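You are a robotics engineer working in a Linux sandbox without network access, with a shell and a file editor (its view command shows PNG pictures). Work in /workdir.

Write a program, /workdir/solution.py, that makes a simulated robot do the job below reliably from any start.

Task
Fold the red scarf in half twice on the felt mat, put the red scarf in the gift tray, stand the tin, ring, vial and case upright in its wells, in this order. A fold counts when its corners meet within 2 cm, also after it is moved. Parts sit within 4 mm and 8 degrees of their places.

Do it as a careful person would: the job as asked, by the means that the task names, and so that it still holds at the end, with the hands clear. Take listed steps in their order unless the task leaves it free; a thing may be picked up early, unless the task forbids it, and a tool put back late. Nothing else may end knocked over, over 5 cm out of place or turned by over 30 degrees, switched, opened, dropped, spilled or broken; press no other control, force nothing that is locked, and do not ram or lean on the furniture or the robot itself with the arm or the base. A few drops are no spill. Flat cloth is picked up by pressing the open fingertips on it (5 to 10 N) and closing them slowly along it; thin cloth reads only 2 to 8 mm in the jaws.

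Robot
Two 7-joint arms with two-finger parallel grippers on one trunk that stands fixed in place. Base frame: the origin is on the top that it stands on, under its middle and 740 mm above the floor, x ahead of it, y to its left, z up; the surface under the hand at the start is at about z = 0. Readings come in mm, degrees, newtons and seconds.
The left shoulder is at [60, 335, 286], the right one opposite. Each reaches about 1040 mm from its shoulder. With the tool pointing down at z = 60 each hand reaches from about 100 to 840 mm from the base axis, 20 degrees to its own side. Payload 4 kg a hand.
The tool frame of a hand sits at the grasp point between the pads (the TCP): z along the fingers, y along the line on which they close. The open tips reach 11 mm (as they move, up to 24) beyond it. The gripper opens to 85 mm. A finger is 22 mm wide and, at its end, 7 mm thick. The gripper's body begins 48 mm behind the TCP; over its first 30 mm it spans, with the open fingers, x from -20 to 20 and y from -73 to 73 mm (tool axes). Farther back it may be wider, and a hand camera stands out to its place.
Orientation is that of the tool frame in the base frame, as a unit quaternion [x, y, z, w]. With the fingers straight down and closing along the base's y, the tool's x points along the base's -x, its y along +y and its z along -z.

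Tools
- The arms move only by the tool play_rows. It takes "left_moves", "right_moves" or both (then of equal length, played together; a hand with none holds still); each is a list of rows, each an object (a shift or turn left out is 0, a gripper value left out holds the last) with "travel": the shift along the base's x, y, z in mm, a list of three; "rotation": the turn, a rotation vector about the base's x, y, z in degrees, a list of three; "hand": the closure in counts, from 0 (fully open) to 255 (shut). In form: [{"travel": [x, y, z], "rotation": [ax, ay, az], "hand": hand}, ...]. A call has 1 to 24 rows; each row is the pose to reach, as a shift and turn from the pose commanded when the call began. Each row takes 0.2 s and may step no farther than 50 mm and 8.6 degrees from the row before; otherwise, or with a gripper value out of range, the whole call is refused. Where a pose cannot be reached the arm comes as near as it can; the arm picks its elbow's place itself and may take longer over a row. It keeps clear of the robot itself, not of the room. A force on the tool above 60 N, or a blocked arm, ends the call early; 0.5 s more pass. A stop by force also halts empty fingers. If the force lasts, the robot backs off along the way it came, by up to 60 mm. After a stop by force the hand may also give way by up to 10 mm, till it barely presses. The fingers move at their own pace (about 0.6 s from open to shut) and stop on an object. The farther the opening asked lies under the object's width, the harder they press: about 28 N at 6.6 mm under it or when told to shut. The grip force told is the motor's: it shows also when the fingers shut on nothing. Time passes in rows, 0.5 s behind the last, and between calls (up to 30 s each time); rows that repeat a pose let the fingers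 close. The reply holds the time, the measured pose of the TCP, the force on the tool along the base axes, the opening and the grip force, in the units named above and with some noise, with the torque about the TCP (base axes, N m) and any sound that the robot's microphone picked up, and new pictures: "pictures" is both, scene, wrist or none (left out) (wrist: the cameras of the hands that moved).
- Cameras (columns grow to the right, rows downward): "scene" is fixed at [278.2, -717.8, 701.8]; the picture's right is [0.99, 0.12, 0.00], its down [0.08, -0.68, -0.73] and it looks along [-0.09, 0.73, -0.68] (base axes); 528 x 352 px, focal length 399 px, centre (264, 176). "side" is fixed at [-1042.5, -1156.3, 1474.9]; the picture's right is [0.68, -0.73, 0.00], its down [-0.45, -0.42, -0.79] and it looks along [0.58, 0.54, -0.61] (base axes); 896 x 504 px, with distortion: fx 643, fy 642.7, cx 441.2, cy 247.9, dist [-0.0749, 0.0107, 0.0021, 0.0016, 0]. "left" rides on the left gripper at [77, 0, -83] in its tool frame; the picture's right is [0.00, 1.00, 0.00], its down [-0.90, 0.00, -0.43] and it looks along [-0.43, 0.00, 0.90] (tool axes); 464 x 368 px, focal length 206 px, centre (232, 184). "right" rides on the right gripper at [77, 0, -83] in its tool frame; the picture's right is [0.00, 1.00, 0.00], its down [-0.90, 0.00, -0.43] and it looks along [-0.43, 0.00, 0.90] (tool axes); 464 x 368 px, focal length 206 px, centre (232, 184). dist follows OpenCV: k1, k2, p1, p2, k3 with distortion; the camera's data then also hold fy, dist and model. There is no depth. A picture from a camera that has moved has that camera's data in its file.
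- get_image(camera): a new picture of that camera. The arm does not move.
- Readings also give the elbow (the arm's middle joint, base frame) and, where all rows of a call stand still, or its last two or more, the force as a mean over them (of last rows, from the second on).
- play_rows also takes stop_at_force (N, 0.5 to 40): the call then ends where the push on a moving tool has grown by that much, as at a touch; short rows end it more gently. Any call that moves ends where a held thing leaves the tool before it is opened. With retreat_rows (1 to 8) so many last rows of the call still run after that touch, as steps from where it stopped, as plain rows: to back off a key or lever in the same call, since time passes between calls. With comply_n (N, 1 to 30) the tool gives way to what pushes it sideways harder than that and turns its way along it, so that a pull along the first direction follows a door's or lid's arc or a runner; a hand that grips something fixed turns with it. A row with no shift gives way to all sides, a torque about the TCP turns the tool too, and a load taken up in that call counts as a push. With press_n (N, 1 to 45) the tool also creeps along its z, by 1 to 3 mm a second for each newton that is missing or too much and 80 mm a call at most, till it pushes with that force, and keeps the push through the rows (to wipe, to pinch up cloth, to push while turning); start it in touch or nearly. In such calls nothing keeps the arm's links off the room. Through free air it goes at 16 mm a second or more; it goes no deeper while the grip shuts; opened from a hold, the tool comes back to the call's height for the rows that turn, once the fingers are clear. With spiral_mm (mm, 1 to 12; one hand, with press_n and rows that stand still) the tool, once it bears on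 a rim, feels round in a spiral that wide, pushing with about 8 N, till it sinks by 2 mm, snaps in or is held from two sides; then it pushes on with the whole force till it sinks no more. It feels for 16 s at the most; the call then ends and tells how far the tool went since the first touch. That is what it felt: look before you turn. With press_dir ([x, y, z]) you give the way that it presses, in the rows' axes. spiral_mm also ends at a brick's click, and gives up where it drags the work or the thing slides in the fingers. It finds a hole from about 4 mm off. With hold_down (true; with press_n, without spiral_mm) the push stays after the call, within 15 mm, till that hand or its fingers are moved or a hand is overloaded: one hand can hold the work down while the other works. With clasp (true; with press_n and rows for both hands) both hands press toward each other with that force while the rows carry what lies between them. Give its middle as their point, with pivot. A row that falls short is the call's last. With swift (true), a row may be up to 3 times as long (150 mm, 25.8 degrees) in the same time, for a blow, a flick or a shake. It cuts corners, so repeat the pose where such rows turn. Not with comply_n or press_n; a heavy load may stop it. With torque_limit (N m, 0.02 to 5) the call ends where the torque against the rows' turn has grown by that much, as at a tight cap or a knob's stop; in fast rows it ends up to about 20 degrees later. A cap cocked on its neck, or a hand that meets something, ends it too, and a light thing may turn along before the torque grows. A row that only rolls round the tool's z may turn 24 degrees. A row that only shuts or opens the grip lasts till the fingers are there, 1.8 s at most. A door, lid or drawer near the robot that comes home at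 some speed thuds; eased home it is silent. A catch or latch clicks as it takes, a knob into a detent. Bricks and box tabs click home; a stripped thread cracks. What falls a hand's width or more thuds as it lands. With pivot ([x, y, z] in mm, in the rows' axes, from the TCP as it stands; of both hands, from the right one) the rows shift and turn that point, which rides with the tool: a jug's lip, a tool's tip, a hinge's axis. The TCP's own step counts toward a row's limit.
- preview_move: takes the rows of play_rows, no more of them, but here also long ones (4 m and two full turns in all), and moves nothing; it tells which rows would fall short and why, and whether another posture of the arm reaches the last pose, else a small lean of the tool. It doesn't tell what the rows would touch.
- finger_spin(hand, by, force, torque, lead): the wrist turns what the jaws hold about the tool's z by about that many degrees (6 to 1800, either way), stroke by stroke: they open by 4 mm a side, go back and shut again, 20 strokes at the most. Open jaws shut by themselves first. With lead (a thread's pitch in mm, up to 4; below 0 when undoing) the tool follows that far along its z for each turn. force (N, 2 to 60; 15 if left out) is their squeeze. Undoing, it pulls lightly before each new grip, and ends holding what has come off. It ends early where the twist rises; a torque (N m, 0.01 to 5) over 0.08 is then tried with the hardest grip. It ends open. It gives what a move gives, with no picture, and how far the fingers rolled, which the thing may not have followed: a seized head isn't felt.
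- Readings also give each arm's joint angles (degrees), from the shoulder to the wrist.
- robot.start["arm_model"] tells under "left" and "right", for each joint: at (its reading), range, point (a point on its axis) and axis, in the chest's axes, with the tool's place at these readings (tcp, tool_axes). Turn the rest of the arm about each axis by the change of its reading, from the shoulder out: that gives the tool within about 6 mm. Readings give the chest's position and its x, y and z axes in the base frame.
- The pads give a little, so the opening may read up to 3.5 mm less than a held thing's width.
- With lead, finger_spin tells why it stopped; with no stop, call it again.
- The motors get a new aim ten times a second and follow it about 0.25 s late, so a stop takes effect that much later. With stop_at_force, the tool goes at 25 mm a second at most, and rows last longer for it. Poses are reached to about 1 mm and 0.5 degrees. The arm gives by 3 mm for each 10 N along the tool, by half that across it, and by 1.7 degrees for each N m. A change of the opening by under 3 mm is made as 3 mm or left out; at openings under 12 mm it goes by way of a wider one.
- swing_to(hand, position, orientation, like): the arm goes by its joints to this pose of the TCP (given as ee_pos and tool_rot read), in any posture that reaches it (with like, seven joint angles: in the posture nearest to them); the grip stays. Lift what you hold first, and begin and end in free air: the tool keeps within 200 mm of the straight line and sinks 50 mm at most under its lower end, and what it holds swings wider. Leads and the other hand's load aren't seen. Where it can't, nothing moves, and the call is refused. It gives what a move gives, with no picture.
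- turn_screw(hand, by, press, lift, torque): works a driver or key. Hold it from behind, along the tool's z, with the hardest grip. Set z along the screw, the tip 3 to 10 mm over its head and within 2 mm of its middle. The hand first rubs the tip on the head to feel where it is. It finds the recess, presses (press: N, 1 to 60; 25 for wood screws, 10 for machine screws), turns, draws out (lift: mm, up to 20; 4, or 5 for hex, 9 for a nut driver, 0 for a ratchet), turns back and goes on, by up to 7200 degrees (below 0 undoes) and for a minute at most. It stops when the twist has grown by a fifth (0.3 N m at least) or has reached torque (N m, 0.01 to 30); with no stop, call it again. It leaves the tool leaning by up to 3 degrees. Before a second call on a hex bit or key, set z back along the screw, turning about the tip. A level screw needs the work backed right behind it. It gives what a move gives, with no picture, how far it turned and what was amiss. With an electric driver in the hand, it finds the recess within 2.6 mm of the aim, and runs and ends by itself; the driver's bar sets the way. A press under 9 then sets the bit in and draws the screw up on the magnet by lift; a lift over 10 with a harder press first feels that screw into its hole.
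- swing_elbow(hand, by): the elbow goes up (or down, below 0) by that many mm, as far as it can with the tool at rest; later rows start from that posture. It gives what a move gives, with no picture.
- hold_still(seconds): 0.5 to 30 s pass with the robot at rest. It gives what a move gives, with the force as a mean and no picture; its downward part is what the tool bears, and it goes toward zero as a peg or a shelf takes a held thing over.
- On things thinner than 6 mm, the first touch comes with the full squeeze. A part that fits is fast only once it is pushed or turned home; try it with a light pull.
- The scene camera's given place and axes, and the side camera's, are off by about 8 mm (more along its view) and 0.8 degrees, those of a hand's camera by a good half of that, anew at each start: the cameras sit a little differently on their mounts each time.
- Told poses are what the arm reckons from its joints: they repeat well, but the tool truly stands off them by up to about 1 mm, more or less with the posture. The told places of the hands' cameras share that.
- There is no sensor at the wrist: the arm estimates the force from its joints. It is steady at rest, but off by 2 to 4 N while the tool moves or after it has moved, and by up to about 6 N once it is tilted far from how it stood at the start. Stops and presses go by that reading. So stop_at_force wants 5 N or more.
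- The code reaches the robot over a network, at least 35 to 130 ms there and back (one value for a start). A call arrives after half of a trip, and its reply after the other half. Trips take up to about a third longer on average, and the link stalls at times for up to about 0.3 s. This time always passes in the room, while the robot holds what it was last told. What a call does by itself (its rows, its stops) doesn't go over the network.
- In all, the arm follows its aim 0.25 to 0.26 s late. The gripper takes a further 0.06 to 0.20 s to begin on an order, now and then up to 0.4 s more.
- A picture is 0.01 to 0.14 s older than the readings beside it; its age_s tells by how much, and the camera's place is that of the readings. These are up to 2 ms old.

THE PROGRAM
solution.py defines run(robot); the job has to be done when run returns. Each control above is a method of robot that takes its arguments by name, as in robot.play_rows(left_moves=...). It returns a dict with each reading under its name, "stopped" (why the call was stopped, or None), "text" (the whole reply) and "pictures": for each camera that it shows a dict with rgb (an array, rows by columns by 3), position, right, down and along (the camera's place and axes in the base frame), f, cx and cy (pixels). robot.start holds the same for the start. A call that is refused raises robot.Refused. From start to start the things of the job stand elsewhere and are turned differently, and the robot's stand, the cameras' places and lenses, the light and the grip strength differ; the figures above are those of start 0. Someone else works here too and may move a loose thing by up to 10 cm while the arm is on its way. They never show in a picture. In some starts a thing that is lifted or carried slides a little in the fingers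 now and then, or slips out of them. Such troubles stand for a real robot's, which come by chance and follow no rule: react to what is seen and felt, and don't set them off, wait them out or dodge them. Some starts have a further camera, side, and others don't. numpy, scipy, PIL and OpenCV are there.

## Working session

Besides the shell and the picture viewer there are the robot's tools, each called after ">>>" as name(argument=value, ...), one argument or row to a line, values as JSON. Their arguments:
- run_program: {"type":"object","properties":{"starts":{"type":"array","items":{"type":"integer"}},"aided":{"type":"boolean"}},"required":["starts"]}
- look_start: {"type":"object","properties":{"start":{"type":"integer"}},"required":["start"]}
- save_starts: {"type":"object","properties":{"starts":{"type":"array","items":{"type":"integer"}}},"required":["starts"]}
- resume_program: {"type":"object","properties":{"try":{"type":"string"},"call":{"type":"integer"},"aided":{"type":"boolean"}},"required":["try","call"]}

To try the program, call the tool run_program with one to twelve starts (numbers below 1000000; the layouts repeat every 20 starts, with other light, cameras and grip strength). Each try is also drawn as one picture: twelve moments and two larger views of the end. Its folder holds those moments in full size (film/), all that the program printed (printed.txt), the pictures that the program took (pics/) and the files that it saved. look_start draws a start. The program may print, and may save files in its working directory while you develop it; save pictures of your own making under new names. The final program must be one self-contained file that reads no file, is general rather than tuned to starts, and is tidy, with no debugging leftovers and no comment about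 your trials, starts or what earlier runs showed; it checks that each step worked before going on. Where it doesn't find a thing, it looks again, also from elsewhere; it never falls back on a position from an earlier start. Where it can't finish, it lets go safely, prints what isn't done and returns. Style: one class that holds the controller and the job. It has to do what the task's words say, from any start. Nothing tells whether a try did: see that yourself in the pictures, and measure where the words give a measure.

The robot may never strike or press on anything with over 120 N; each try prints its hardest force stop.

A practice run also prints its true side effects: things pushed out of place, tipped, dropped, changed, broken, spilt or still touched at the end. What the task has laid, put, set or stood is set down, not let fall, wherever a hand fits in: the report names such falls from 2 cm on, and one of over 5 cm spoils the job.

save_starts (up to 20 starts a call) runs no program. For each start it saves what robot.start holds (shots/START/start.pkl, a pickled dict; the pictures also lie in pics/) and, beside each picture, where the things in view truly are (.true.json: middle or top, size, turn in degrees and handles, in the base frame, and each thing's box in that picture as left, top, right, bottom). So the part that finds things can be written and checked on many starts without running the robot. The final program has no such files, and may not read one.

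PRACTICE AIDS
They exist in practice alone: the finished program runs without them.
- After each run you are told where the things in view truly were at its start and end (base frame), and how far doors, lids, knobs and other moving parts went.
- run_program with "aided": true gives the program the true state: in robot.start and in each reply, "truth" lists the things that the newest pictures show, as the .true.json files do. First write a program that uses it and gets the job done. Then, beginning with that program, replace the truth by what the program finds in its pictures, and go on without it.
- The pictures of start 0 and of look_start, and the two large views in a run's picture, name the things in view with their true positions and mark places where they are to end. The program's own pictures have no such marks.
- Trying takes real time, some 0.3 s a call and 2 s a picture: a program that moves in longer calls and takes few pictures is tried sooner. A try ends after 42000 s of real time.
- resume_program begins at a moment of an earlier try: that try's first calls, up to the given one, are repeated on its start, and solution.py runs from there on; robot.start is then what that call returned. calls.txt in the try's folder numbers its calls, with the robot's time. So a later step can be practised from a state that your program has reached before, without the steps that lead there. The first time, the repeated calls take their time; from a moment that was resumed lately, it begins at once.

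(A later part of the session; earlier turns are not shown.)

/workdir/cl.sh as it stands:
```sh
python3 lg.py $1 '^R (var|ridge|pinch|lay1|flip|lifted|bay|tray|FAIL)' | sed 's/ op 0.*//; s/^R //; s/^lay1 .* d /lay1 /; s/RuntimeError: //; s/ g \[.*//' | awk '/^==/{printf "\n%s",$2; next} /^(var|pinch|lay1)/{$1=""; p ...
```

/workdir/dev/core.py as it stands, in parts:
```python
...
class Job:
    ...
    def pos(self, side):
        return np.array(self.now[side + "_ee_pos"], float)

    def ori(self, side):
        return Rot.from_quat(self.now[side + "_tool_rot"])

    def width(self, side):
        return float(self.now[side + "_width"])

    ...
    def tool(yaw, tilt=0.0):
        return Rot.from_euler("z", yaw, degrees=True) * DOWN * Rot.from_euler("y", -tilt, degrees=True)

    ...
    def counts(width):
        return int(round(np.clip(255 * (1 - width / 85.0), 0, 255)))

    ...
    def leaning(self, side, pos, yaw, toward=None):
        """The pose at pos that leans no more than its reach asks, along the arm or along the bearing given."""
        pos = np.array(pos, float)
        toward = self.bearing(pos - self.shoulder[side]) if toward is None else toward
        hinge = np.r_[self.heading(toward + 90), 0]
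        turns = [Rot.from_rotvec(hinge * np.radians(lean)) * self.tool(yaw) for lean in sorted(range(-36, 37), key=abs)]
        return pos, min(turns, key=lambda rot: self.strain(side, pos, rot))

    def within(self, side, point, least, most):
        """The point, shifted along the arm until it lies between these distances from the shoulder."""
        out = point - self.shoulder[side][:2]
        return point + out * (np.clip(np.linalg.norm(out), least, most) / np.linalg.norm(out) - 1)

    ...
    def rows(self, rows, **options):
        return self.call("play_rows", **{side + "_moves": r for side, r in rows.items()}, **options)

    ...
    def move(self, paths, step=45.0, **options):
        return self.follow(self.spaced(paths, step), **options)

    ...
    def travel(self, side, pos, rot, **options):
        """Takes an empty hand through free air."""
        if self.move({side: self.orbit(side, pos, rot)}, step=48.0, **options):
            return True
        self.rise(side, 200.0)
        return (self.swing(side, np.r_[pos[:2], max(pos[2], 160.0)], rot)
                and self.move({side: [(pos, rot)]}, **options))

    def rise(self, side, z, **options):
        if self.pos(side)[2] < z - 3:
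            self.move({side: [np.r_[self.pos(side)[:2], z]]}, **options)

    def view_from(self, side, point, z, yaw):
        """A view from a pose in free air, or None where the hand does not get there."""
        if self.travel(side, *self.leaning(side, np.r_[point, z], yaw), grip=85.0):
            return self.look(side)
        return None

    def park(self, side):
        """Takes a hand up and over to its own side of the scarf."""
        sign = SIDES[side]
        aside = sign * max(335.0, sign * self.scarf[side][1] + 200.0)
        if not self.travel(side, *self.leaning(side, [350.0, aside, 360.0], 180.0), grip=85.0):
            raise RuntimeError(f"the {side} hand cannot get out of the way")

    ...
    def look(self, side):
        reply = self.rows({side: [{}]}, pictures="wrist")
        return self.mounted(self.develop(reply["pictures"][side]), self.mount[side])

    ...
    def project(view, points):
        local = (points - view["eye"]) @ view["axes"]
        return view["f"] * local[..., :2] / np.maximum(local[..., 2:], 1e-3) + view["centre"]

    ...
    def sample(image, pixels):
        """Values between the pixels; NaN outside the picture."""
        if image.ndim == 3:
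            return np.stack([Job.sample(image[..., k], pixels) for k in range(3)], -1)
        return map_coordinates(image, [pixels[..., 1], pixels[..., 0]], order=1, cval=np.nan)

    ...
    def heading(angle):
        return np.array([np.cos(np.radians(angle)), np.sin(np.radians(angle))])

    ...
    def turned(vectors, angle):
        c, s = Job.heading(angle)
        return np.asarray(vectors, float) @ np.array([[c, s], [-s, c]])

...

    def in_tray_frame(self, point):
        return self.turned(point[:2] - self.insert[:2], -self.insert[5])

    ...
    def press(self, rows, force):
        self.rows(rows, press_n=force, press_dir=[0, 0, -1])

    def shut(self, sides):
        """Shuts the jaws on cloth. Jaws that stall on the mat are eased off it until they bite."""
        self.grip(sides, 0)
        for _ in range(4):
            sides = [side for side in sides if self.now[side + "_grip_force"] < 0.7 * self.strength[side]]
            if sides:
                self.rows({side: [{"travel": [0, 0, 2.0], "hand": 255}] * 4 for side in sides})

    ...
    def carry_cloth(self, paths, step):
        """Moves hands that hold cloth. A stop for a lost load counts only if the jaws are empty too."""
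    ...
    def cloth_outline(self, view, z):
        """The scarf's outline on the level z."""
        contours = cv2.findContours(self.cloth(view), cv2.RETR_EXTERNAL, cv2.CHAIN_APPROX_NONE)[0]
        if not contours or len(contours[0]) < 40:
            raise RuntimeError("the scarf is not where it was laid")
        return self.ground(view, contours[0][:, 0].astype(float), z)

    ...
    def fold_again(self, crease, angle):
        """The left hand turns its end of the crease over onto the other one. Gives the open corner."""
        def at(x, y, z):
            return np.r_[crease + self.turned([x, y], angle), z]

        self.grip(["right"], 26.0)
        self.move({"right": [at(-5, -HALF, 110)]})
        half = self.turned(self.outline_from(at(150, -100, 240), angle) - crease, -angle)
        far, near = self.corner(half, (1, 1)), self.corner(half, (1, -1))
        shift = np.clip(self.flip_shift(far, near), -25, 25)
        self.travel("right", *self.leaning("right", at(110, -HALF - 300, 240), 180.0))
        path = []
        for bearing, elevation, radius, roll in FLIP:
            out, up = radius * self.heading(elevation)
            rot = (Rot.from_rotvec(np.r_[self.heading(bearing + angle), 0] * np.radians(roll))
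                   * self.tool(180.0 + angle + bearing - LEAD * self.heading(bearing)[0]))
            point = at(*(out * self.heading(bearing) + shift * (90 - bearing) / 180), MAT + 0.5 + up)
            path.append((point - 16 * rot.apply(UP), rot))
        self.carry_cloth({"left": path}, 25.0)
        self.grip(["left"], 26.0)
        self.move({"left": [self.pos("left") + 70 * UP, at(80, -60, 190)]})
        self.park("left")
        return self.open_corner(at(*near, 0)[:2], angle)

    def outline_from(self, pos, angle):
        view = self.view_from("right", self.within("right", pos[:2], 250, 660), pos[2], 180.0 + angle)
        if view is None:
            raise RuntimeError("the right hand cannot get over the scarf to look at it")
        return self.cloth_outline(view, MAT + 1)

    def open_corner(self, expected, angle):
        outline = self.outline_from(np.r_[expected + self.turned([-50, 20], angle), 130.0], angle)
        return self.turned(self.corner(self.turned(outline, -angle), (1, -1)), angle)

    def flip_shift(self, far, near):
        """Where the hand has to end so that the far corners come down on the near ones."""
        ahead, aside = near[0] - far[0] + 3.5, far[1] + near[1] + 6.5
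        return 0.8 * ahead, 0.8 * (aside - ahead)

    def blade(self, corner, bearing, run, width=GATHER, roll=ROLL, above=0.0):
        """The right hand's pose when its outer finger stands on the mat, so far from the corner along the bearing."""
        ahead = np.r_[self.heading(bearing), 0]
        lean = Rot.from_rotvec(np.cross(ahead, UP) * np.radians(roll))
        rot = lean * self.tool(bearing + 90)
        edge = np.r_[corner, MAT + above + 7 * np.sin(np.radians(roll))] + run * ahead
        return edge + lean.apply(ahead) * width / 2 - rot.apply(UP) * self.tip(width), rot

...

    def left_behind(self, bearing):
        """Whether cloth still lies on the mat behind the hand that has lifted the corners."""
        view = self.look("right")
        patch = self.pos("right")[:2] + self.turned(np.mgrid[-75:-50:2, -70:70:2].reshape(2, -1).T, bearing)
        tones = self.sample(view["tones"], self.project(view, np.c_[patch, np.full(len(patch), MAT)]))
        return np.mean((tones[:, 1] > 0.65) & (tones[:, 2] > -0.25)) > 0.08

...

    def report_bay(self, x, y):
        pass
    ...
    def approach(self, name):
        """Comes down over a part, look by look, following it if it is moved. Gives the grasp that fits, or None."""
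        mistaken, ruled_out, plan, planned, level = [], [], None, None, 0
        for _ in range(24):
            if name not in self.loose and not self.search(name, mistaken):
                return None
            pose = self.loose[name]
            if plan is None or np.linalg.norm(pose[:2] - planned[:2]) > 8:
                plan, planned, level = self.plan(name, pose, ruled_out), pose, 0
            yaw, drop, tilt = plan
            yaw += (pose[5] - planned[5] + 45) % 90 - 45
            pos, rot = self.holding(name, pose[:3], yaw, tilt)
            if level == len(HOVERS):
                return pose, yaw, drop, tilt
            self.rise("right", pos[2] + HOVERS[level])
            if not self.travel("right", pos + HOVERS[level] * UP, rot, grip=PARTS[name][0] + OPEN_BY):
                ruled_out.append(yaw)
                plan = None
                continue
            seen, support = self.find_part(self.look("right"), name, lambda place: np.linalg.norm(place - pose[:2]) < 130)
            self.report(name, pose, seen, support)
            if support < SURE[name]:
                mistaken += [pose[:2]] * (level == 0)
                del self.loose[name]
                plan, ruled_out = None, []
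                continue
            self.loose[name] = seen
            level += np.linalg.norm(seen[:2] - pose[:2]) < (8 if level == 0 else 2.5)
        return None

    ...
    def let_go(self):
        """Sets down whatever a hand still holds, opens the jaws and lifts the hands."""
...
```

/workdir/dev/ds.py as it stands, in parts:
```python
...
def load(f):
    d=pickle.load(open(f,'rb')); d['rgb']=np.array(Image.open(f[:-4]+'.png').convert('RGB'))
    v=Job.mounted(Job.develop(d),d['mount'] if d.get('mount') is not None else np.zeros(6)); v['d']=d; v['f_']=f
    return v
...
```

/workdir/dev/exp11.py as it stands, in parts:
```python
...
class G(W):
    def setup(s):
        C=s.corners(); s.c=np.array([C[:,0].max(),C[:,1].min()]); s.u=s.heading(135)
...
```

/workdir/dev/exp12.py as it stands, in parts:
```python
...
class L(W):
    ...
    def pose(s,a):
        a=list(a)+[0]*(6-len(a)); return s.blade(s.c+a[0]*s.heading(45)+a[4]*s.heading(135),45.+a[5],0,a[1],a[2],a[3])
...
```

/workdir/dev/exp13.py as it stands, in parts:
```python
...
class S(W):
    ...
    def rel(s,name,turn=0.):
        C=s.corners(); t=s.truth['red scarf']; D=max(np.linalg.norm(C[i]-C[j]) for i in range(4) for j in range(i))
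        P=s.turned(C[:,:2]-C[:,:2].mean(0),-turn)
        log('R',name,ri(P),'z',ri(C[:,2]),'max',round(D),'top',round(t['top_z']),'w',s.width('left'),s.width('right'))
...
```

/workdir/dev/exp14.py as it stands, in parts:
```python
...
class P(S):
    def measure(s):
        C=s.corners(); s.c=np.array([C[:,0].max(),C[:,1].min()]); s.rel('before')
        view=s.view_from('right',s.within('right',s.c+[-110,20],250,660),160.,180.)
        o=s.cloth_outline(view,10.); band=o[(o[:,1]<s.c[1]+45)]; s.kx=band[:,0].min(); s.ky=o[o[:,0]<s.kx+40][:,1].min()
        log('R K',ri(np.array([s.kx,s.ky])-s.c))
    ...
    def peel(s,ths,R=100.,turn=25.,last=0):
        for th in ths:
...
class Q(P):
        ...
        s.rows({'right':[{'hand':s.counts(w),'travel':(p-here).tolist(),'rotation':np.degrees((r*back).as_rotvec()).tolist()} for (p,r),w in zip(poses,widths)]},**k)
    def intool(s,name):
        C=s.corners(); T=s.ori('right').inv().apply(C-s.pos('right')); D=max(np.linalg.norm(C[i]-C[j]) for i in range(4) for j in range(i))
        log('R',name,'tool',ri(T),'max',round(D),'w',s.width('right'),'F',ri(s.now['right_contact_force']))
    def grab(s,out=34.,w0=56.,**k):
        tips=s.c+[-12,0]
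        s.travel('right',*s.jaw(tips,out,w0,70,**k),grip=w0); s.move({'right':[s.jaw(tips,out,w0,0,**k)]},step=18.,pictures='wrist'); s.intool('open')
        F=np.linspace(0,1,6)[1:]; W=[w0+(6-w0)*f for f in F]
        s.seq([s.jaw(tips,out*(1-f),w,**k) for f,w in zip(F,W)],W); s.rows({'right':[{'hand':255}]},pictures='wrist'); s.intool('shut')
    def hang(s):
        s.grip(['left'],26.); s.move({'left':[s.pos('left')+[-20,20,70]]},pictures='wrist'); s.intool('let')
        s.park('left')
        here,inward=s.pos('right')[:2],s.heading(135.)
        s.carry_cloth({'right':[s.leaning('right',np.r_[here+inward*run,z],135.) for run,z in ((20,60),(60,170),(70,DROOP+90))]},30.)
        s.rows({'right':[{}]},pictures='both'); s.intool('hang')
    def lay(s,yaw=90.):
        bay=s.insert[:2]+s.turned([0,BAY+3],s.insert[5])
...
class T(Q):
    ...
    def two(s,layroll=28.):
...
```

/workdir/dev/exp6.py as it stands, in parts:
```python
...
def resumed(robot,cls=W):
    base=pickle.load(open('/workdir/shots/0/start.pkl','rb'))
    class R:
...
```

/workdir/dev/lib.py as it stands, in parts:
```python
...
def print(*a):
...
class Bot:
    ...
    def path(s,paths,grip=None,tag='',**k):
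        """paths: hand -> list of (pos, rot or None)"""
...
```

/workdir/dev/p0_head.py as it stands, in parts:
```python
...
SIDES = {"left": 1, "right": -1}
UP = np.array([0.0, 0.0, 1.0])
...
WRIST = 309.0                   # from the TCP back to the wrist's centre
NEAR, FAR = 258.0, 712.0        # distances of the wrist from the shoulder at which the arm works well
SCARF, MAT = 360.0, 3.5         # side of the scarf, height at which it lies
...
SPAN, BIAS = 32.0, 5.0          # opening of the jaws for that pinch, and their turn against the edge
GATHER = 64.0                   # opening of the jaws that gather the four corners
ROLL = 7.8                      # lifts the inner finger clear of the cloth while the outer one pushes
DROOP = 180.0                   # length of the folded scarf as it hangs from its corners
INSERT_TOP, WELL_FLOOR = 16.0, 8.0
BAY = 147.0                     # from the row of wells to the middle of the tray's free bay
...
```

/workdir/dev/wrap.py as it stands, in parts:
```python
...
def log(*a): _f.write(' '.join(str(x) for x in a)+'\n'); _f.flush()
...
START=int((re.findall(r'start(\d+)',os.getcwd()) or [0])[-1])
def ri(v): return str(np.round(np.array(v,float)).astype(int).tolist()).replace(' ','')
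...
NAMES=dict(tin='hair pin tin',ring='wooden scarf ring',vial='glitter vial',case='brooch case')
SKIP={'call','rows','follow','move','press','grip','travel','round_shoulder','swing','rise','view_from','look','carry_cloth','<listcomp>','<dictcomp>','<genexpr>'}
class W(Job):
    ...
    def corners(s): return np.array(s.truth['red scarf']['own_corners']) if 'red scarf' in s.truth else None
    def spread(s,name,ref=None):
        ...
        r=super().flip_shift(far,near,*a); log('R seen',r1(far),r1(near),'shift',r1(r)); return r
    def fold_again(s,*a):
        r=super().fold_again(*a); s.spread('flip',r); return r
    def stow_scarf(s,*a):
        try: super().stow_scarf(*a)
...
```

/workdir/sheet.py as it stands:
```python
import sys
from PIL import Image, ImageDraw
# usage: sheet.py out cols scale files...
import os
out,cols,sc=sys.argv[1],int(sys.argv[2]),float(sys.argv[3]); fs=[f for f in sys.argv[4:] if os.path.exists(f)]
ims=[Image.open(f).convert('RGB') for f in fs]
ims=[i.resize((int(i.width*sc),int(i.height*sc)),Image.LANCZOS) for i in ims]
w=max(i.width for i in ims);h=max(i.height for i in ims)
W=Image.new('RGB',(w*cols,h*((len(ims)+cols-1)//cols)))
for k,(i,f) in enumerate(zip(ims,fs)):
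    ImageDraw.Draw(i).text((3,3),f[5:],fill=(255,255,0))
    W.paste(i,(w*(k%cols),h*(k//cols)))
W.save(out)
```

View /tmp/s.png

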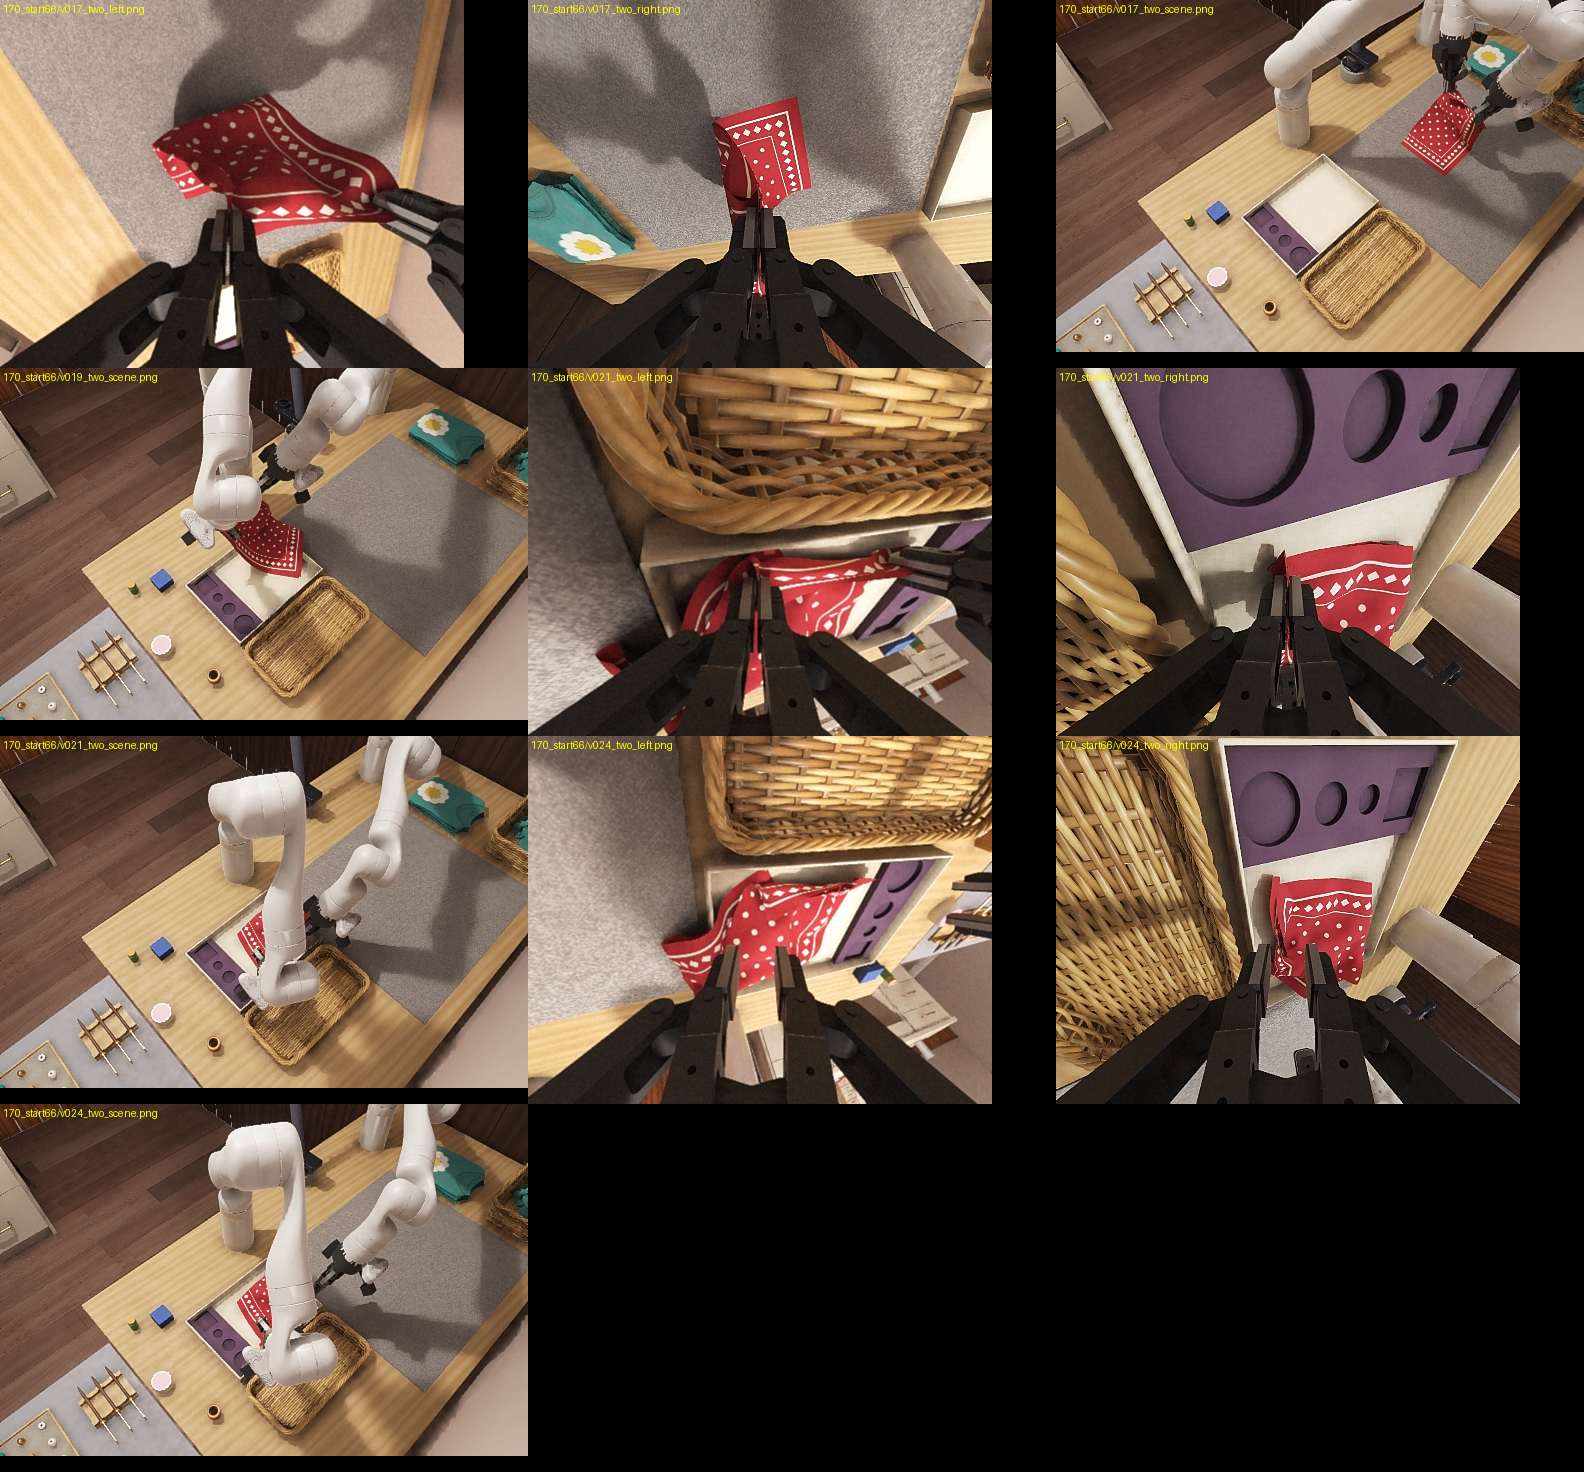

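```bash
cd /workdir
cat >> dev/exp14.py <<'E'
class U(T):
    def regrip(s,depth=48.,inset=16.,force=8.,roll=0.,watch=True):
        if watch:
            s.travel('right',np.r_[s.kx+10,s.ky-105,120.],s.tool(90.,35.),grip=85.); s.move({'right':[np.r_[s.kx+10,s.ky-85,45.]]},pictures='wrist')
        else: s.travel('right',*s.leaning('right',np.r_[s.c+[60,-200],200.],180.))
        see=lambda: watch and s.look('right')
        w0=depth+14; rot=s.tool(270.)
        at=lambda w,above: (np.array([s.kx+depth-w/2,s.ky+inset,MAT+2.5+above+s.tip(w)]),rot)
        s.travel('left',*at(w0,90),grip=w0); s.move({'left':[at(w0,15),at(w0,1)]},step=25.)
        s.press({'left':[{}]*4},force); see()
        for a,b in ((w0,38),(38,22),(22,7)) if watch else ((w0,7),):
            s.press({'left':[{'hand':s.counts(w),'travel':(at(w,0)[0]-at(a,0)[0]).tolist()} for w in np.linspace(a,b,int((a-b)/8)+2)[1:]]},force); see()
        s.shut(['left']); s.k=s.pos('left'); s.rel('regrip')
def fourth(s):
    s.setup(); s.measure(); s.regrip(); s.peel([30,62],R=95.); s.rise('right',100.); s.grab(); s.two()
E
cat > solution.py <<'E'
import sys; sys.path.insert(0,'/workdir/dev')
from exp14 import *
def run(robot): fourth(resumed(robot,U))
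E
```

```text
(no output)
```

>>> resume_program(
  try="148_start66",
  call=51,
  aided=true,
)

```text
start 66: the program ran to its end; ended at 174 s after 34 calls; force stops 0; side effects: none; picture: runs/171_start66/film.png
truly, at the start (base frame, mm): red scarf middle [400.0, -47.0, 3.0], its own corners [[220.0, 133.0, 3.0], [220.0, -227.0, 3.0], [580.0, -227.0, 3.0], [580.0, 133.0, 3.0]], 100% lying open; felt mat top [460.0, -27.0, 3.0], turned 90.0 degrees; gift tray top [292.0, -438.0, 4.0], turned 90.0 degrees; hair pin tin middle [269.0, -767.0, 13.0], turned 86.0 degrees; wooden scarf ring middle [412.0, -722.0, 13.0], turned 141.0 degrees; glitter vial middle [91.0, -730.0, 21.0], turned -140.0 degrees; brooch case middle [123.0, -661.0, 15.0], turned 90.0 degrees; bare hair stick middle [232.0, -847.0, 22.0], turned -90.0 degrees; bare hair stick middle [232.0, -885.0, 22.0], turned -90.0 degrees; stick rest middle [210.0, -885.0, 11.0], turned -90.0 degrees; bare hair stick middle [232.0, -923.0, 22.0], turned -90.0 degrees; gift tray middle [292.0, -478.0, 15.0], turned -90.0 degrees
truly, at the end (base frame, mm): red scarf middle [325.0, -433.0, 16.0], its own corners [[369.0, -521.0, 23.0], [349.0, -524.0, 21.0], [362.0, -529.0, 18.0], [368.0, -518.0, 25.0]], 17% lying open; felt mat top [460.0, -27.0, 3.0], turned 90.0 degrees; gift tray top [292.0, -438.0, 4.0], turned 90.0 degrees; hair pin tin middle [269.0, -767.0, 13.0], turned 86.0 degrees; wooden scarf ring middle [412.0, -722.0, 13.0], turned 141.0 degrees; glitter vial middle [91.0, -730.0, 21.0], turned -140.0 degrees; brooch case middle [123.0, -661.0, 15.0], turned 90.0 degrees; small wicker basket middle [500.0, -486.0, 20.0], turned -89.0 degrees; gift tray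 middle [292.0, -478.0, 15.0], turned -90.0 degrees; bare hair stick middle [232.0, -847.0, 22.0], turned -90.0 degrees; bare hair stick middle [232.0, -885.0, 22.0], turned -90.0 degrees; stick rest middle [210.0, -885.0, 11.0], turned -90.0 degrees
```

```bash
cd /workdir; grep '^R' runs/171_start66/log.txt; python3 sheet.py /tmp/s.png 3 1.0 $(ls runs/171_start66/v*regrip*.png runs/171_start66/v*peel*right.png; ls runs/171_start66/v*two*.png | tail -3 | head -2)
```

```text
R before [[2,-2],[0,3],[4,1],[-6,-3]] z [4,3,4,4] max 10 top 26 w 85.2 85.2
R K [-172,-2]
R regrip [[2,-3],[0,4],[2,1],[-6,-3]] z [5,3,4,4] max 9 top 41 w 2.0 85.2
R th 30 at [-4,2]
R peel [[-2,-2],[4,5],[6,1],[-8,-3]] z [6,4,5,6] max 15 top 61 w 2.0 85.2
R th 62 at [-2,3]
R peel [[0,1],[4,3],[6,0],[-10,-3]] z [20,13,19,23] max 19 top 102 w 2.0 85.2
R open tool [[31,-16,9],[36,-18,15],[36,-19,8],[24,-7,6]] max 19 w 56.4 F [1,1,1]
R shut tool [[20,0,5],[29,0,16],[32,0,11],[21,1,6]] max 14 w 2.0 F [1,1,0]
R span [-71,12,75] 54.1 170.2
R hang [[-3,2],[2,-2],[7,-2],[-5,1]] z [217,205,210,218] max 15 top 232 w 2.0 2.0
R hang tool [[21,-1,6],[30,2,17],[33,1,11],[19,0,6]] max 15 w 2.0 F [-1,1,-1]
R over [[2,-3],[-2,5],[-6,1],[5,-2]] z [216,207,209,217] max 14 top 230 w 2.0 2.0
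R laid [[-2,3],[1,-5],[5,-1],[-5,2]] z [26,17,19,27] max 14 top 40 w 2.0 2.0
R laid tool [[23,-1,6],[29,2,16],[32,-1,12],[20,0,6]] max 14 w 2.0 F [-1,0,0]
R tray [[-2,7],[1,-13],[6,0],[-5,6]] z [23,21,18,25] max 20 top 41 w 22.0 22.0
R corners-bay [70,-84]
```

View /tmp/s.png

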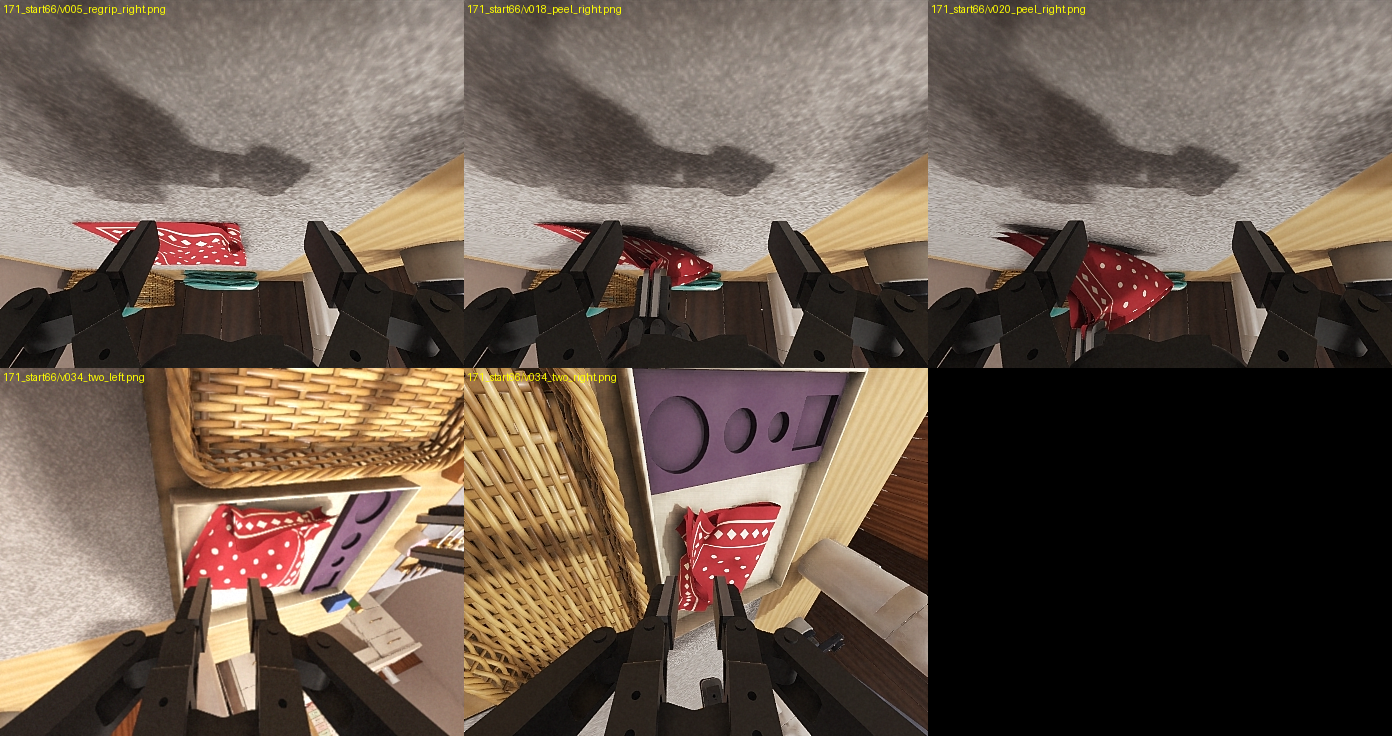

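```bash
cd /workdir
python3 - <<'E'
import pickle,glob,numpy as np
for f in sorted(glob.glob('runs/171_start66/v*two*right.pkl')+glob.glob('runs/171_start66/v*two*scene.pkl')):
    d=pickle.load(open(f,'rb')); t=d['truth']['red scarf']; print(f[-24:],d['ee'],{k:t[k] for k in t if k in('centre','size','top_z','n','lowest_z')})
print(t.keys())
E
grep -E ' two \]' runs/171_start66/log.txt | cut -c1-250 | sed 's/q\[[^]]*\]//g'; ls runs/171_start66/v*two*; python3 sheet.py /tmp/s.png 3 1.0 $(ls runs/171_start66/v*two*.png | head -7)
```

```text
art66/v027_two_right.pkl [472.9, -65.6, 228.4] {'centre': [411.0, -42.0, 165.0], 'top_z': 232.0, 'n': 27}
art66/v027_two_scene.pkl None {'centre': [411.0, -42.0, 165.0], 'top_z': 232.0, 'n': 27}
art66/v029_two_scene.pkl None {'centre': [198.0, -438.0, 160.0], 'top_z': 230.0, 'n': 29}
art66/v031_two_right.pkl [363.4, -499.0, 36.5] {'centre': [324.0, -432.0, 15.0], 'top_z': 40.0, 'n': 31}
art66/v031_two_scene.pkl None {'centre': [324.0, -432.0, 15.0], 'top_z': 40.0, 'n': 31}
art66/v034_two_right.pkl [408.6, -523.7, 122.3] {'centre': [325.0, -433.0, 16.0], 'top_z': 41.0, 'n': 34}
art66/v034_two_scene.pkl None {'centre': [325.0, -433.0, 16.0], 'top_z': 41.0, 'n': 34}
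dict_keys(['name', 'centre', 'corners', 'top_z', 'own_corners', 'lies_open', 'n'])
[26 two ] r33 t=156.7 l[355.1,-44.8,227.9] F[0,-1,0] w2.0 g21  r[472.7,-65.4,228.7] F[-1,1,-2] w2.0 g20  S[[492,-67,218],[497,-72,206],[501,-72,210],[490,-69,218]] top232 op0.07
[27 two ] r13 t=157.9 l[355.1,-45.3,228.0] F[0,-1,0] w2.0 g21  r[472.9,-65.6,228.4] F[-1,1,-1] w2.0 g21  S[[492,-68,217],[497,-72,205],[502,-72,210],[490,-69,218]] top232 op0.07
[28 two ] r55 t=163.8 l[203.0,-378.3,226.0] F[0,-3,0] w2.0 g20  r[202.9,-498.9,226.0] F[1,2,-1] w2.0 g20  S[[198,-520,216],[191,-523,207],[195,-527,209],[198,-517,217]] top230 op0.07
[29 two ] r16 t=165.4 l[202.7,-378.3,225.9] F[0,-2,0] w2.0 g21  r[203.1,-498.4,225.9] F[1,2,-1] w2.0 g21  S[[199,-519,216],[191,-523,207],[195,-527,209],[198,-516,217]] top230 op0.07
[30 two ] r37 t=169.2 l[359.8,-376.8,37.6] F[-1,-1,-1] w2.0 g21  r[363.8,-498.8,36.1] F[-1,0,0] w2.0 g21  S[[359,-520,26],[351,-523,16],[355,-527,19],[358,-517,27]] top40 op0.17 tray[292,-477,15]y-90t0
[31 two ] r13 t=170.0 l[359.4,-376.7,37.3] F[-1,-1,0] w2.0 g21  r[363.4,-499.0,36.5] F[-1,0,0] w2.0 g21  S[[359,-520,26],[351,-523,17],[355,-527,19],[358,-517,27]] top40 op0.17
[32 two ] r15 t=171.5 l[359.5,-376.6,37.2] F[0,0,0] w22.0 g0  r[363.5,-499.7,37.7] F[-1,0,2] w21.6 g0  S[[368,-521,23],[342,-523,31],[361,-530,19],[366,-519,27]] top39 op0.17 tray[292,-478,15]y-90t0
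[33 two ] r8 t=173.3 l[388.7,-341.4,126.8] F[1,-1,-2] w22.0 g0  r[408.1,-523.8,122.3] F[0,1,-1] w22.0 g0  S[[369,-521,23],[349,-524,21],[362,-529,18],[368,-518,25]] top41 op0.17
[34 two ] r2 t=174.1 l[388.2,-341.4,125.7] F[0,0,-1] w22.0 g0  r[408.6,-523.7,122.3] F[0,1,-1] w22.0 g0 
runs/171_start66/v027_two_left.pkl
runs/171_start66/v027_two_left.png
runs/171_start66/v027_two_right.pkl
runs/171_start66/v027_two_right.png
runs/171_start66/v027_two_scene.pkl
runs/171_start66/v027_two_scene.png
runs/171_start66/v029_two_scene.pkl
runs/171_start66/v029_two_scene.png
runs/171_start66/v031_two_left.pkl
runs/171_start66/v031_two_left.png
runs/171_start66/v031_two_right.pkl
runs/171_start66/v031_two_right.png
runs/171_start66/v031_two_scene.pkl
runs/171_start66/v031_two_scene.png
runs/171_start66/v034_two_left.pkl
runs/171_start66/v034_two_left.png
runs/171_start66/v034_two_right.pkl
runs/171_start66/v034_two_right.png
runs/171_start66/v034_two_scene.pkl
runs/171_start66/v034_two_scene.png
```

View /tmp/s.png

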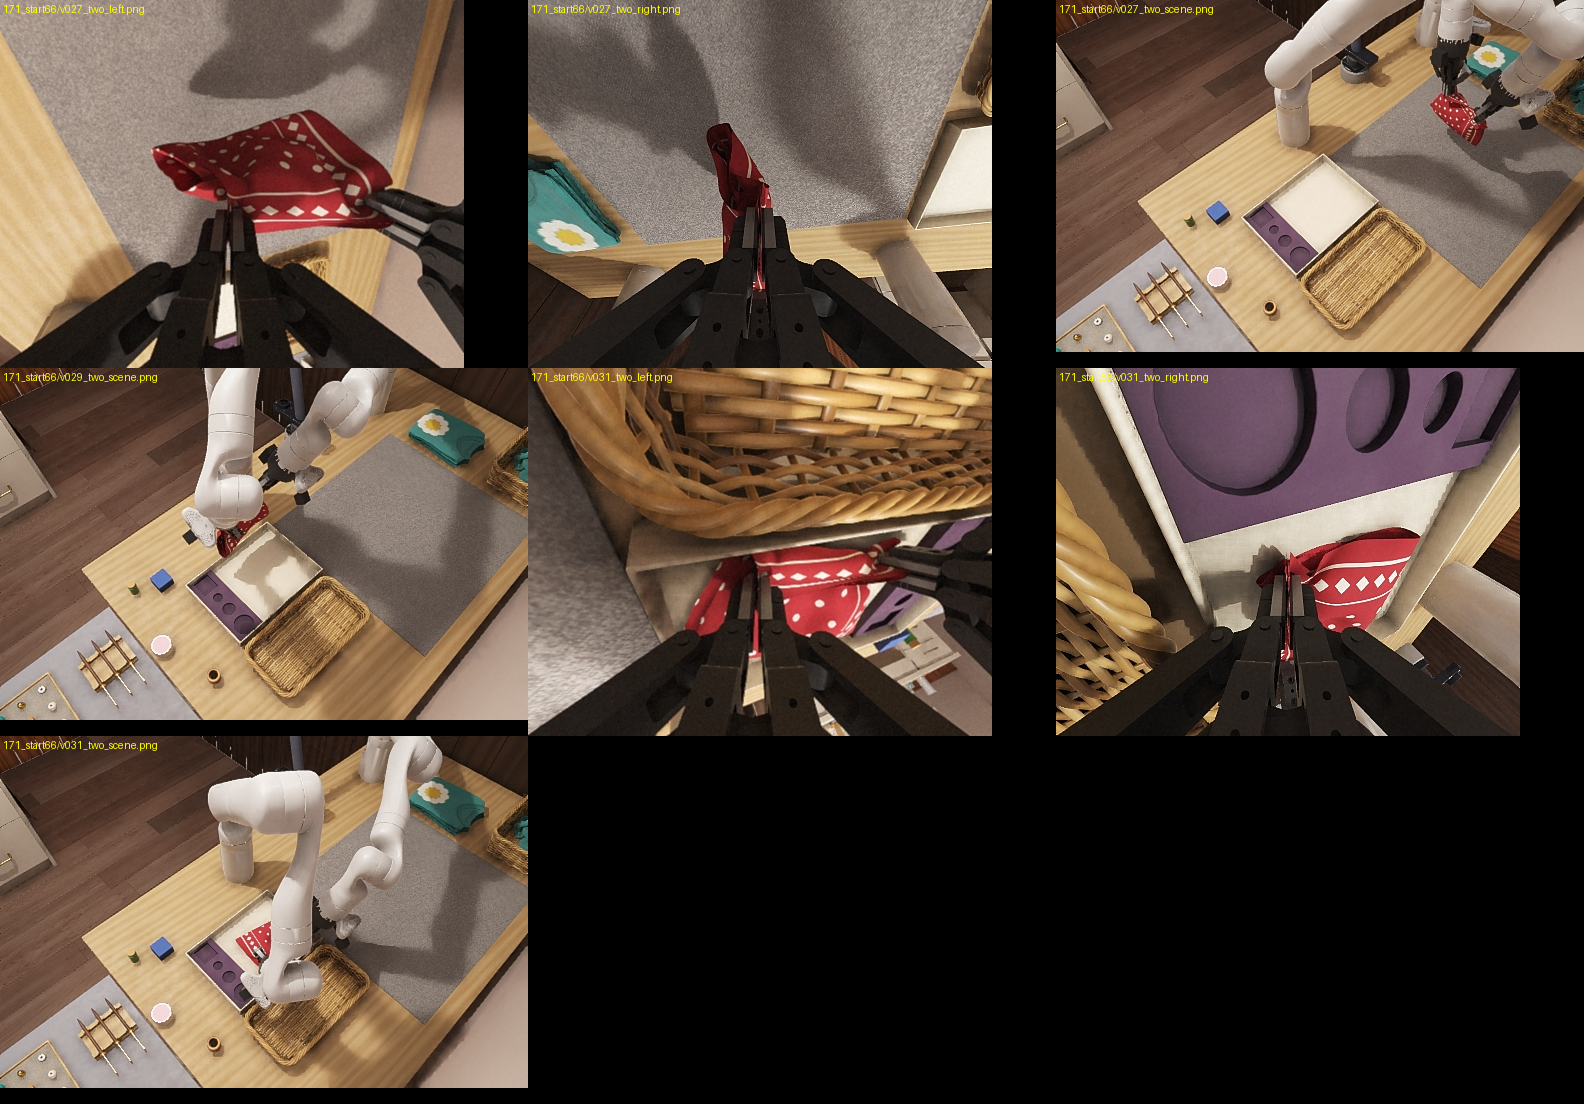

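```bash
cd /workdir && cp dev/core.py dev/core_148.py && cp dev/p3_cloth.py dev/old_p3_gather.txt && python3 - <<'E'
import re
p='dev/p3_cloth.py'; t=open(p).read()
head=t[:t.index('    def blade(')]
head=head.replace('''        self.move({"left": [self.pos("left") + 70 * UP, at(80, -60, 190)]})
        self.park("left")
        return self.open_corner(at(*near, 0)[:2], angle)
''','''        self.move({"left": [self.pos("left") + 70 * UP]})
        return at(*near, 0)[:2]
''').replace('Gives the open corner.','Gives the open corner, roughly.')
a=head.index('    def open_corner('); b=head.index('    def flip_shift(')
head=head[:a]+head[b:]
new='''    def open_edge(self, corner, angle):
        """The open corner of the twice folded scarf, and from there the end of the edge where the creases lie."""
        self.rise("left", 130.0)
        self.travel("left", *self.leaning("left", np.r_[corner + self.turned([-130, 260], angle), 200.0], 270.0 + angle))
        outline = self.turned(self.outline_from(np.r_[corner + self.turned([-110, 20], angle), 160.0], angle), -angle)
        corner = self.corner(outline, (1, -1))
        x, y = (outline - corner).T
        end = x[y < 45].min() + 3
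        return self.turned(corner, angle), np.array([end, y[x < end + 40].min()])

    def raise_edge(self, corner, angle):
        """The left hand takes the two creases and lifts the edge, so that the four corners rise from the mat."""
        def at(x, y, z):
            return np.r_[corner + self.turned([x, y], angle), z]

        def jaws(width, above=0.0):
            return at(end[0] + depth - width / 2, end[1] + 15, MAT + 2.5 + above + self.tip(width))

        for depth in (48.0, 58.0, 68.0):
            corner, end = self.open_edge(corner, angle)
            span = depth + 14
            if not (self.travel("right", at(-10, -130, 130), self.tool(110.0 + angle, 10.0))
                    and self.travel("left", jaws(span, 70), self.tool(270.0 + angle), grip=span)
                    and self.move({"left": [jaws(span, 15), jaws(span, 1)]}, step=25.0)):
                raise RuntimeError("the hands cannot get at the folded scarf")
            self.press({"left": [{}] * 4}, 8.0)
            self.press({"left": [{"hand": self.counts(w), "travel": (jaws(w) - jaws(span)).tolist()}
                                 for w in np.linspace(span, 7, 8)[1:]]}, 8.0)
            self.shut(["left"])
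            start, outward = self.pos("left"), np.r_[self.heading(225.0 + angle), 0]
            arm = (start - at(0, 0, 0)) @ outward
            path = [(start + (arm + 16 * f) * (self.heading(63 * f) @ [outward, UP]) - arm * outward,
                     self.tool(270.0 + angle + 17 * f, 12 * f)) for f in np.linspace(0, 1, 7)]
            self.move({"left": path[1:]}, step=15.0)
            bare = at(0, 0, MAT) + np.pad(self.turned(np.mgrid[-130:-70:3, 8:26:3].reshape(2, -1).T, angle), [(0, 0), (0, 1)])
            if self.width("left") > 0.25 and self.red_share(self.look("right"), bare) < 0.3:
                return corner
            self.move({"left": path[::-1]}, step=15.0)
            self.grip(["left"], 30.0)
        raise RuntimeError("the fingers do not get both creases of the scarf")

    def red_share(self, view, points):
        tones = self.sample(view["tones"], self.project(view, points))
        return np.mean((tones[:, 1] > 0.65) & (tones[:, 2] > -0.25))

    def take_corners(self, corner, angle):
        """The right hand closes on the four raised corners, its lower finger gliding in under them."""
        inward, aside = np.r_[self.heading(135.0 + angle), 0], np.r_[self.heading(225.0 + angle), 0]
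        lean = Rot.from_rotvec(np.cross(UP, aside) * np.radians(20))
        rot = lean * self.tool(135.0 + angle, 44.0)

        def jaws(width, above=0.0):
            lower = np.r_[corner, MAT + 11 + above] + 28 * inward + (4 + 0.6 * width) * aside
            return lower - lean.apply(aside) * width / 2 - rot.apply(UP) * self.tip(width)

        if not self.move({"right": [(jaws(56, 70) - 50 * inward, rot), jaws(56, 25) - 25 * inward, jaws(56)]},
                         step=25.0, grip=56.0):
            raise RuntimeError("the right hand cannot get at the scarf's corners")
        self.rows({"right": [{"hand": self.counts(w), "travel": (jaws(w) - jaws(56)).tolist()}
                             for w in (46, 36, 26, 16, 6, 0)]})
        if self.width("right") < 1.0:
            raise RuntimeError("the fingers get no hold of the scarf's corners")

    def abreast(self, middle, z, bearing, half, roll):
        """Poses of the hands that hold an edge of this bearing. They lean apart, and farther where their reach asks."""
        along, across = np.r_[self.heading(bearing), 0], np.r_[self.heading(bearing - 90), 0]
        poses = {}
        for side, least, ahead in (("left", 22, 200), ("right", 5, 240)):
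            tip = np.r_[middle, z] + SIDES[side] * half * along
            tilts, rolls = np.radians(np.mgrid[least:41, -40:41].reshape(2, -1, 1))
            wrists = tip + (WRIST + self.tip(0)) * (SIDES[side] * np.sin(tilts) * along
                                                    + np.cos(tilts) * (np.sin(rolls) * across + np.cos(rolls) * UP))
            reach = np.linalg.norm(wrists - self.shoulder[side], axis=1)
            cramp = np.max([NEAR - reach, reach - FAR, ahead - wrists[:, 0], 0 * reach], 0)
            best = np.argmin(cramp + ((rolls - np.radians(roll)) ** 2 + tilts ** 2)[:, 0] * 30)
            rot = (Rot.from_rotvec(along * rolls[best]) * Rot.from_rotvec(-SIDES[side] * across * tilts[best])
                   * self.tool(bearing + 45 + 45 * SIDES[side]))
            poses[side] = tip - self.tip(0) * rot.apply(UP), rot
        return poses

    def stow_scarf(self, corner, angle):
        """Both hands lift the folded scarf by its open edge and lay it flat in the bay."""
        def carry(stations, step):
            poses = [self.abreast(middle, z, bearing, half, roll) for middle, z, bearing, roll in stations]
            self.carry_cloth({side: [pose[side] for pose in poses] for side in SIDES}, step)

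        self.take_corners(self.raise_edge(corner, angle), angle)
        left, right = (self.pos(side) + self.tip(0) * self.ori(side).apply(UP) for side in SIDES)
        half, bearing = np.linalg.norm(left - right) / 2 + 2, self.bearing(left - right) % 360
        start = (left + right)[:2] / 2 + 35 * self.heading(bearing - 90)
        carry([((start + (left + right)[:2] / 2) / 2, 115, bearing, 0), (start, HANG, bearing, 0)], 25.0)
        ahead, square = self.heading(self.insert[5]), 90.0 + self.insert[5]
        bay = self.insert[:2] + self.turned([0, BAY - 4], self.insert[5])
        way = bay + LAY[0][0] * ahead - start
        carry([(start + way * f + 40 * np.sin(np.pi * f) * ahead, HANG, bearing + (square - bearing) * min(1, 1.5 * f), 28 * f)
               for f in np.linspace(0, 1, 9)[1:]], 30.0)
        self.rows({side: [{}] * 4 for side in SIDES})
        carry([(bay + run * ahead, z, square, 28) for run, z in LAY], 18.0)
        self.grip(SIDES, 12, 22)
        self.move({side: [self.pos(side) + np.r_[run * ahead, up] for run, up in ((20, 4), (26, 25), (26, 90))]
                   for side in SIDES}, step=14.0)
        self.park("left")
        view = self.view_from("right", self.within("right", bay, 260, 640), 220.0, 180.0)
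        x, y = self.in_tray_frame(self.cloth_outline(view, 10.0)).T
        self.report_bay(x, y)
        if np.abs(x).max() > 118 or np.abs(y - BAY).max() > 118:
            raise RuntimeError("the scarf does not lie inside the tray's bay")

    def report_bay(self, x, y):
        pass

'''
open(p,'w').write(head+new)
p='dev/p0_head.py'; t=open(p).read()
a=t.index('GATHER = 64'); b=t.index('INSERT_TOP, WELL')
t=t[:a]+'''HANG = 200.0                    # height of the fingertips when the folded scarf hangs from them
LAY = ((-98, 180), (-98, 135), (-85, 112), (5, 48), (35, 24), (56, 18))     # their way across the bay: run, height
'''+t[b:]
open(p,'w').write(t)
p='dev/p2_vision.py'; t=open(p).read()
t=t.replace('''    def in_tray_frame(self, point):
        return self.turned(point[:2] - self.insert[:2], -self.insert[5])''','''    def in_tray_frame(self, points):
        return self.turned(points[..., :2] - self.insert[:2], -self.insert[5])''')
open(p,'w').write(t)
p='dev/p4_parts.py'; t=open(p).read()
t=t.replace('''                mistaken += [pose[:2]] * (level == 0)
''','''                if level == 0:
                    mistaken.append(pose[:2])
''')
open(p,'w').write(t)
p='dev/wrap.py'; t=open(p).read()
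a=t.index('    def left_behind('); b=t.index('    def report_bay')
t=t[:a]+'''    def intool(s,name):
        C=s.corners()
        if C is None: return
        T=s.ori('right').inv().apply(C-s.pos('right')); D=max(np.linalg.norm(C[i]-C[j]) for i in range(4) for j in range(i))
        log('R',name,ri(T[:,[0,2]]),'max',round(D),'w',s.width('left'),s.width('right'),'mid',ri(np.array(s.truth['red scarf']['centre'])-(s.pos('left')+s.pos('right'))/2))
    def open_edge(s,*a):
        r=super().open_edge(*a); s.spread('flip '+ri(r[1]),r[0]); s.c=r[0]; return r
    def red_share(s,*a):
        r=super().red_share(*a); s.spread(f'lifted {r:.2f} w{s.width("left")}',s.c); return r
    def take_corners(s,*a):
        super().take_corners(*a); s.intool('held')
    def grip(s,sides,*w):
        if w==(12,22): s.intool('laid')
        super().grip(sides,*w)
'''+t[b:]
t=t.replace('''    def fold_again(s,*a):
        r=super().fold_again(*a); s.spread('flip',r); return r
''','')
t=t.replace("'carry_cloth','<listcomp>'","'carry_cloth','carry','<listcomp>'")
open(p,'w').write(t)
E
python3 dev/build.py; sed -i 's/|lifted|/|lifted|held|laid|/' cl.sh
cat > dev/exp15.py <<'E'
from wrap import *
import glob
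RUN=int(re.findall(r'/(\d+)_start',os.getcwd())[-1])
def resumed(robot,cls=W,src='148'):
    base=pickle.load(open('/workdir/shots/0/start.pkl','rb'))
    class R:
        def __getattr__(s,k): return getattr(robot,k)
    r=R(); r.start={**base,**robot.start}; s=cls(r)
    for h in SIDES:
        d=pickle.load(open(sorted(glob.glob(f'/workdir/runs/{src}_start{START}/v*ridge_{h}.pkl'))[0],'rb')); s.mount[h]=d['mount']; s.insert=d['insert']
    s.scarf={h:np.array([s.insert[0]+108,s.insert[1]+537,0.]) for h in SIDES}
    v=re.findall(r'R var (\S+) (\S+)',open(f'/workdir/runs/{src}_start{START}/log.txt').read())[0]; s.strength=dict(zip(SIDES,map(float,v)))
    s.rows({'right':[{}]},pictures='scene'); return s
def stow(s):
    try: s.stow_scarf(s.corners()[:,:2].mean(0),0.)
    except RuntimeError as e: s.let_go()
E
cat > solution.py <<'E'
import sys; sys.path.insert(0,'/workdir/dev')
from exp15 import *
def run(robot): stow(resumed(robot))
E
python3 -m pyflakes dev/core.py 2>&1 | head
```

```text
python3.13: No module named pyflakes
```

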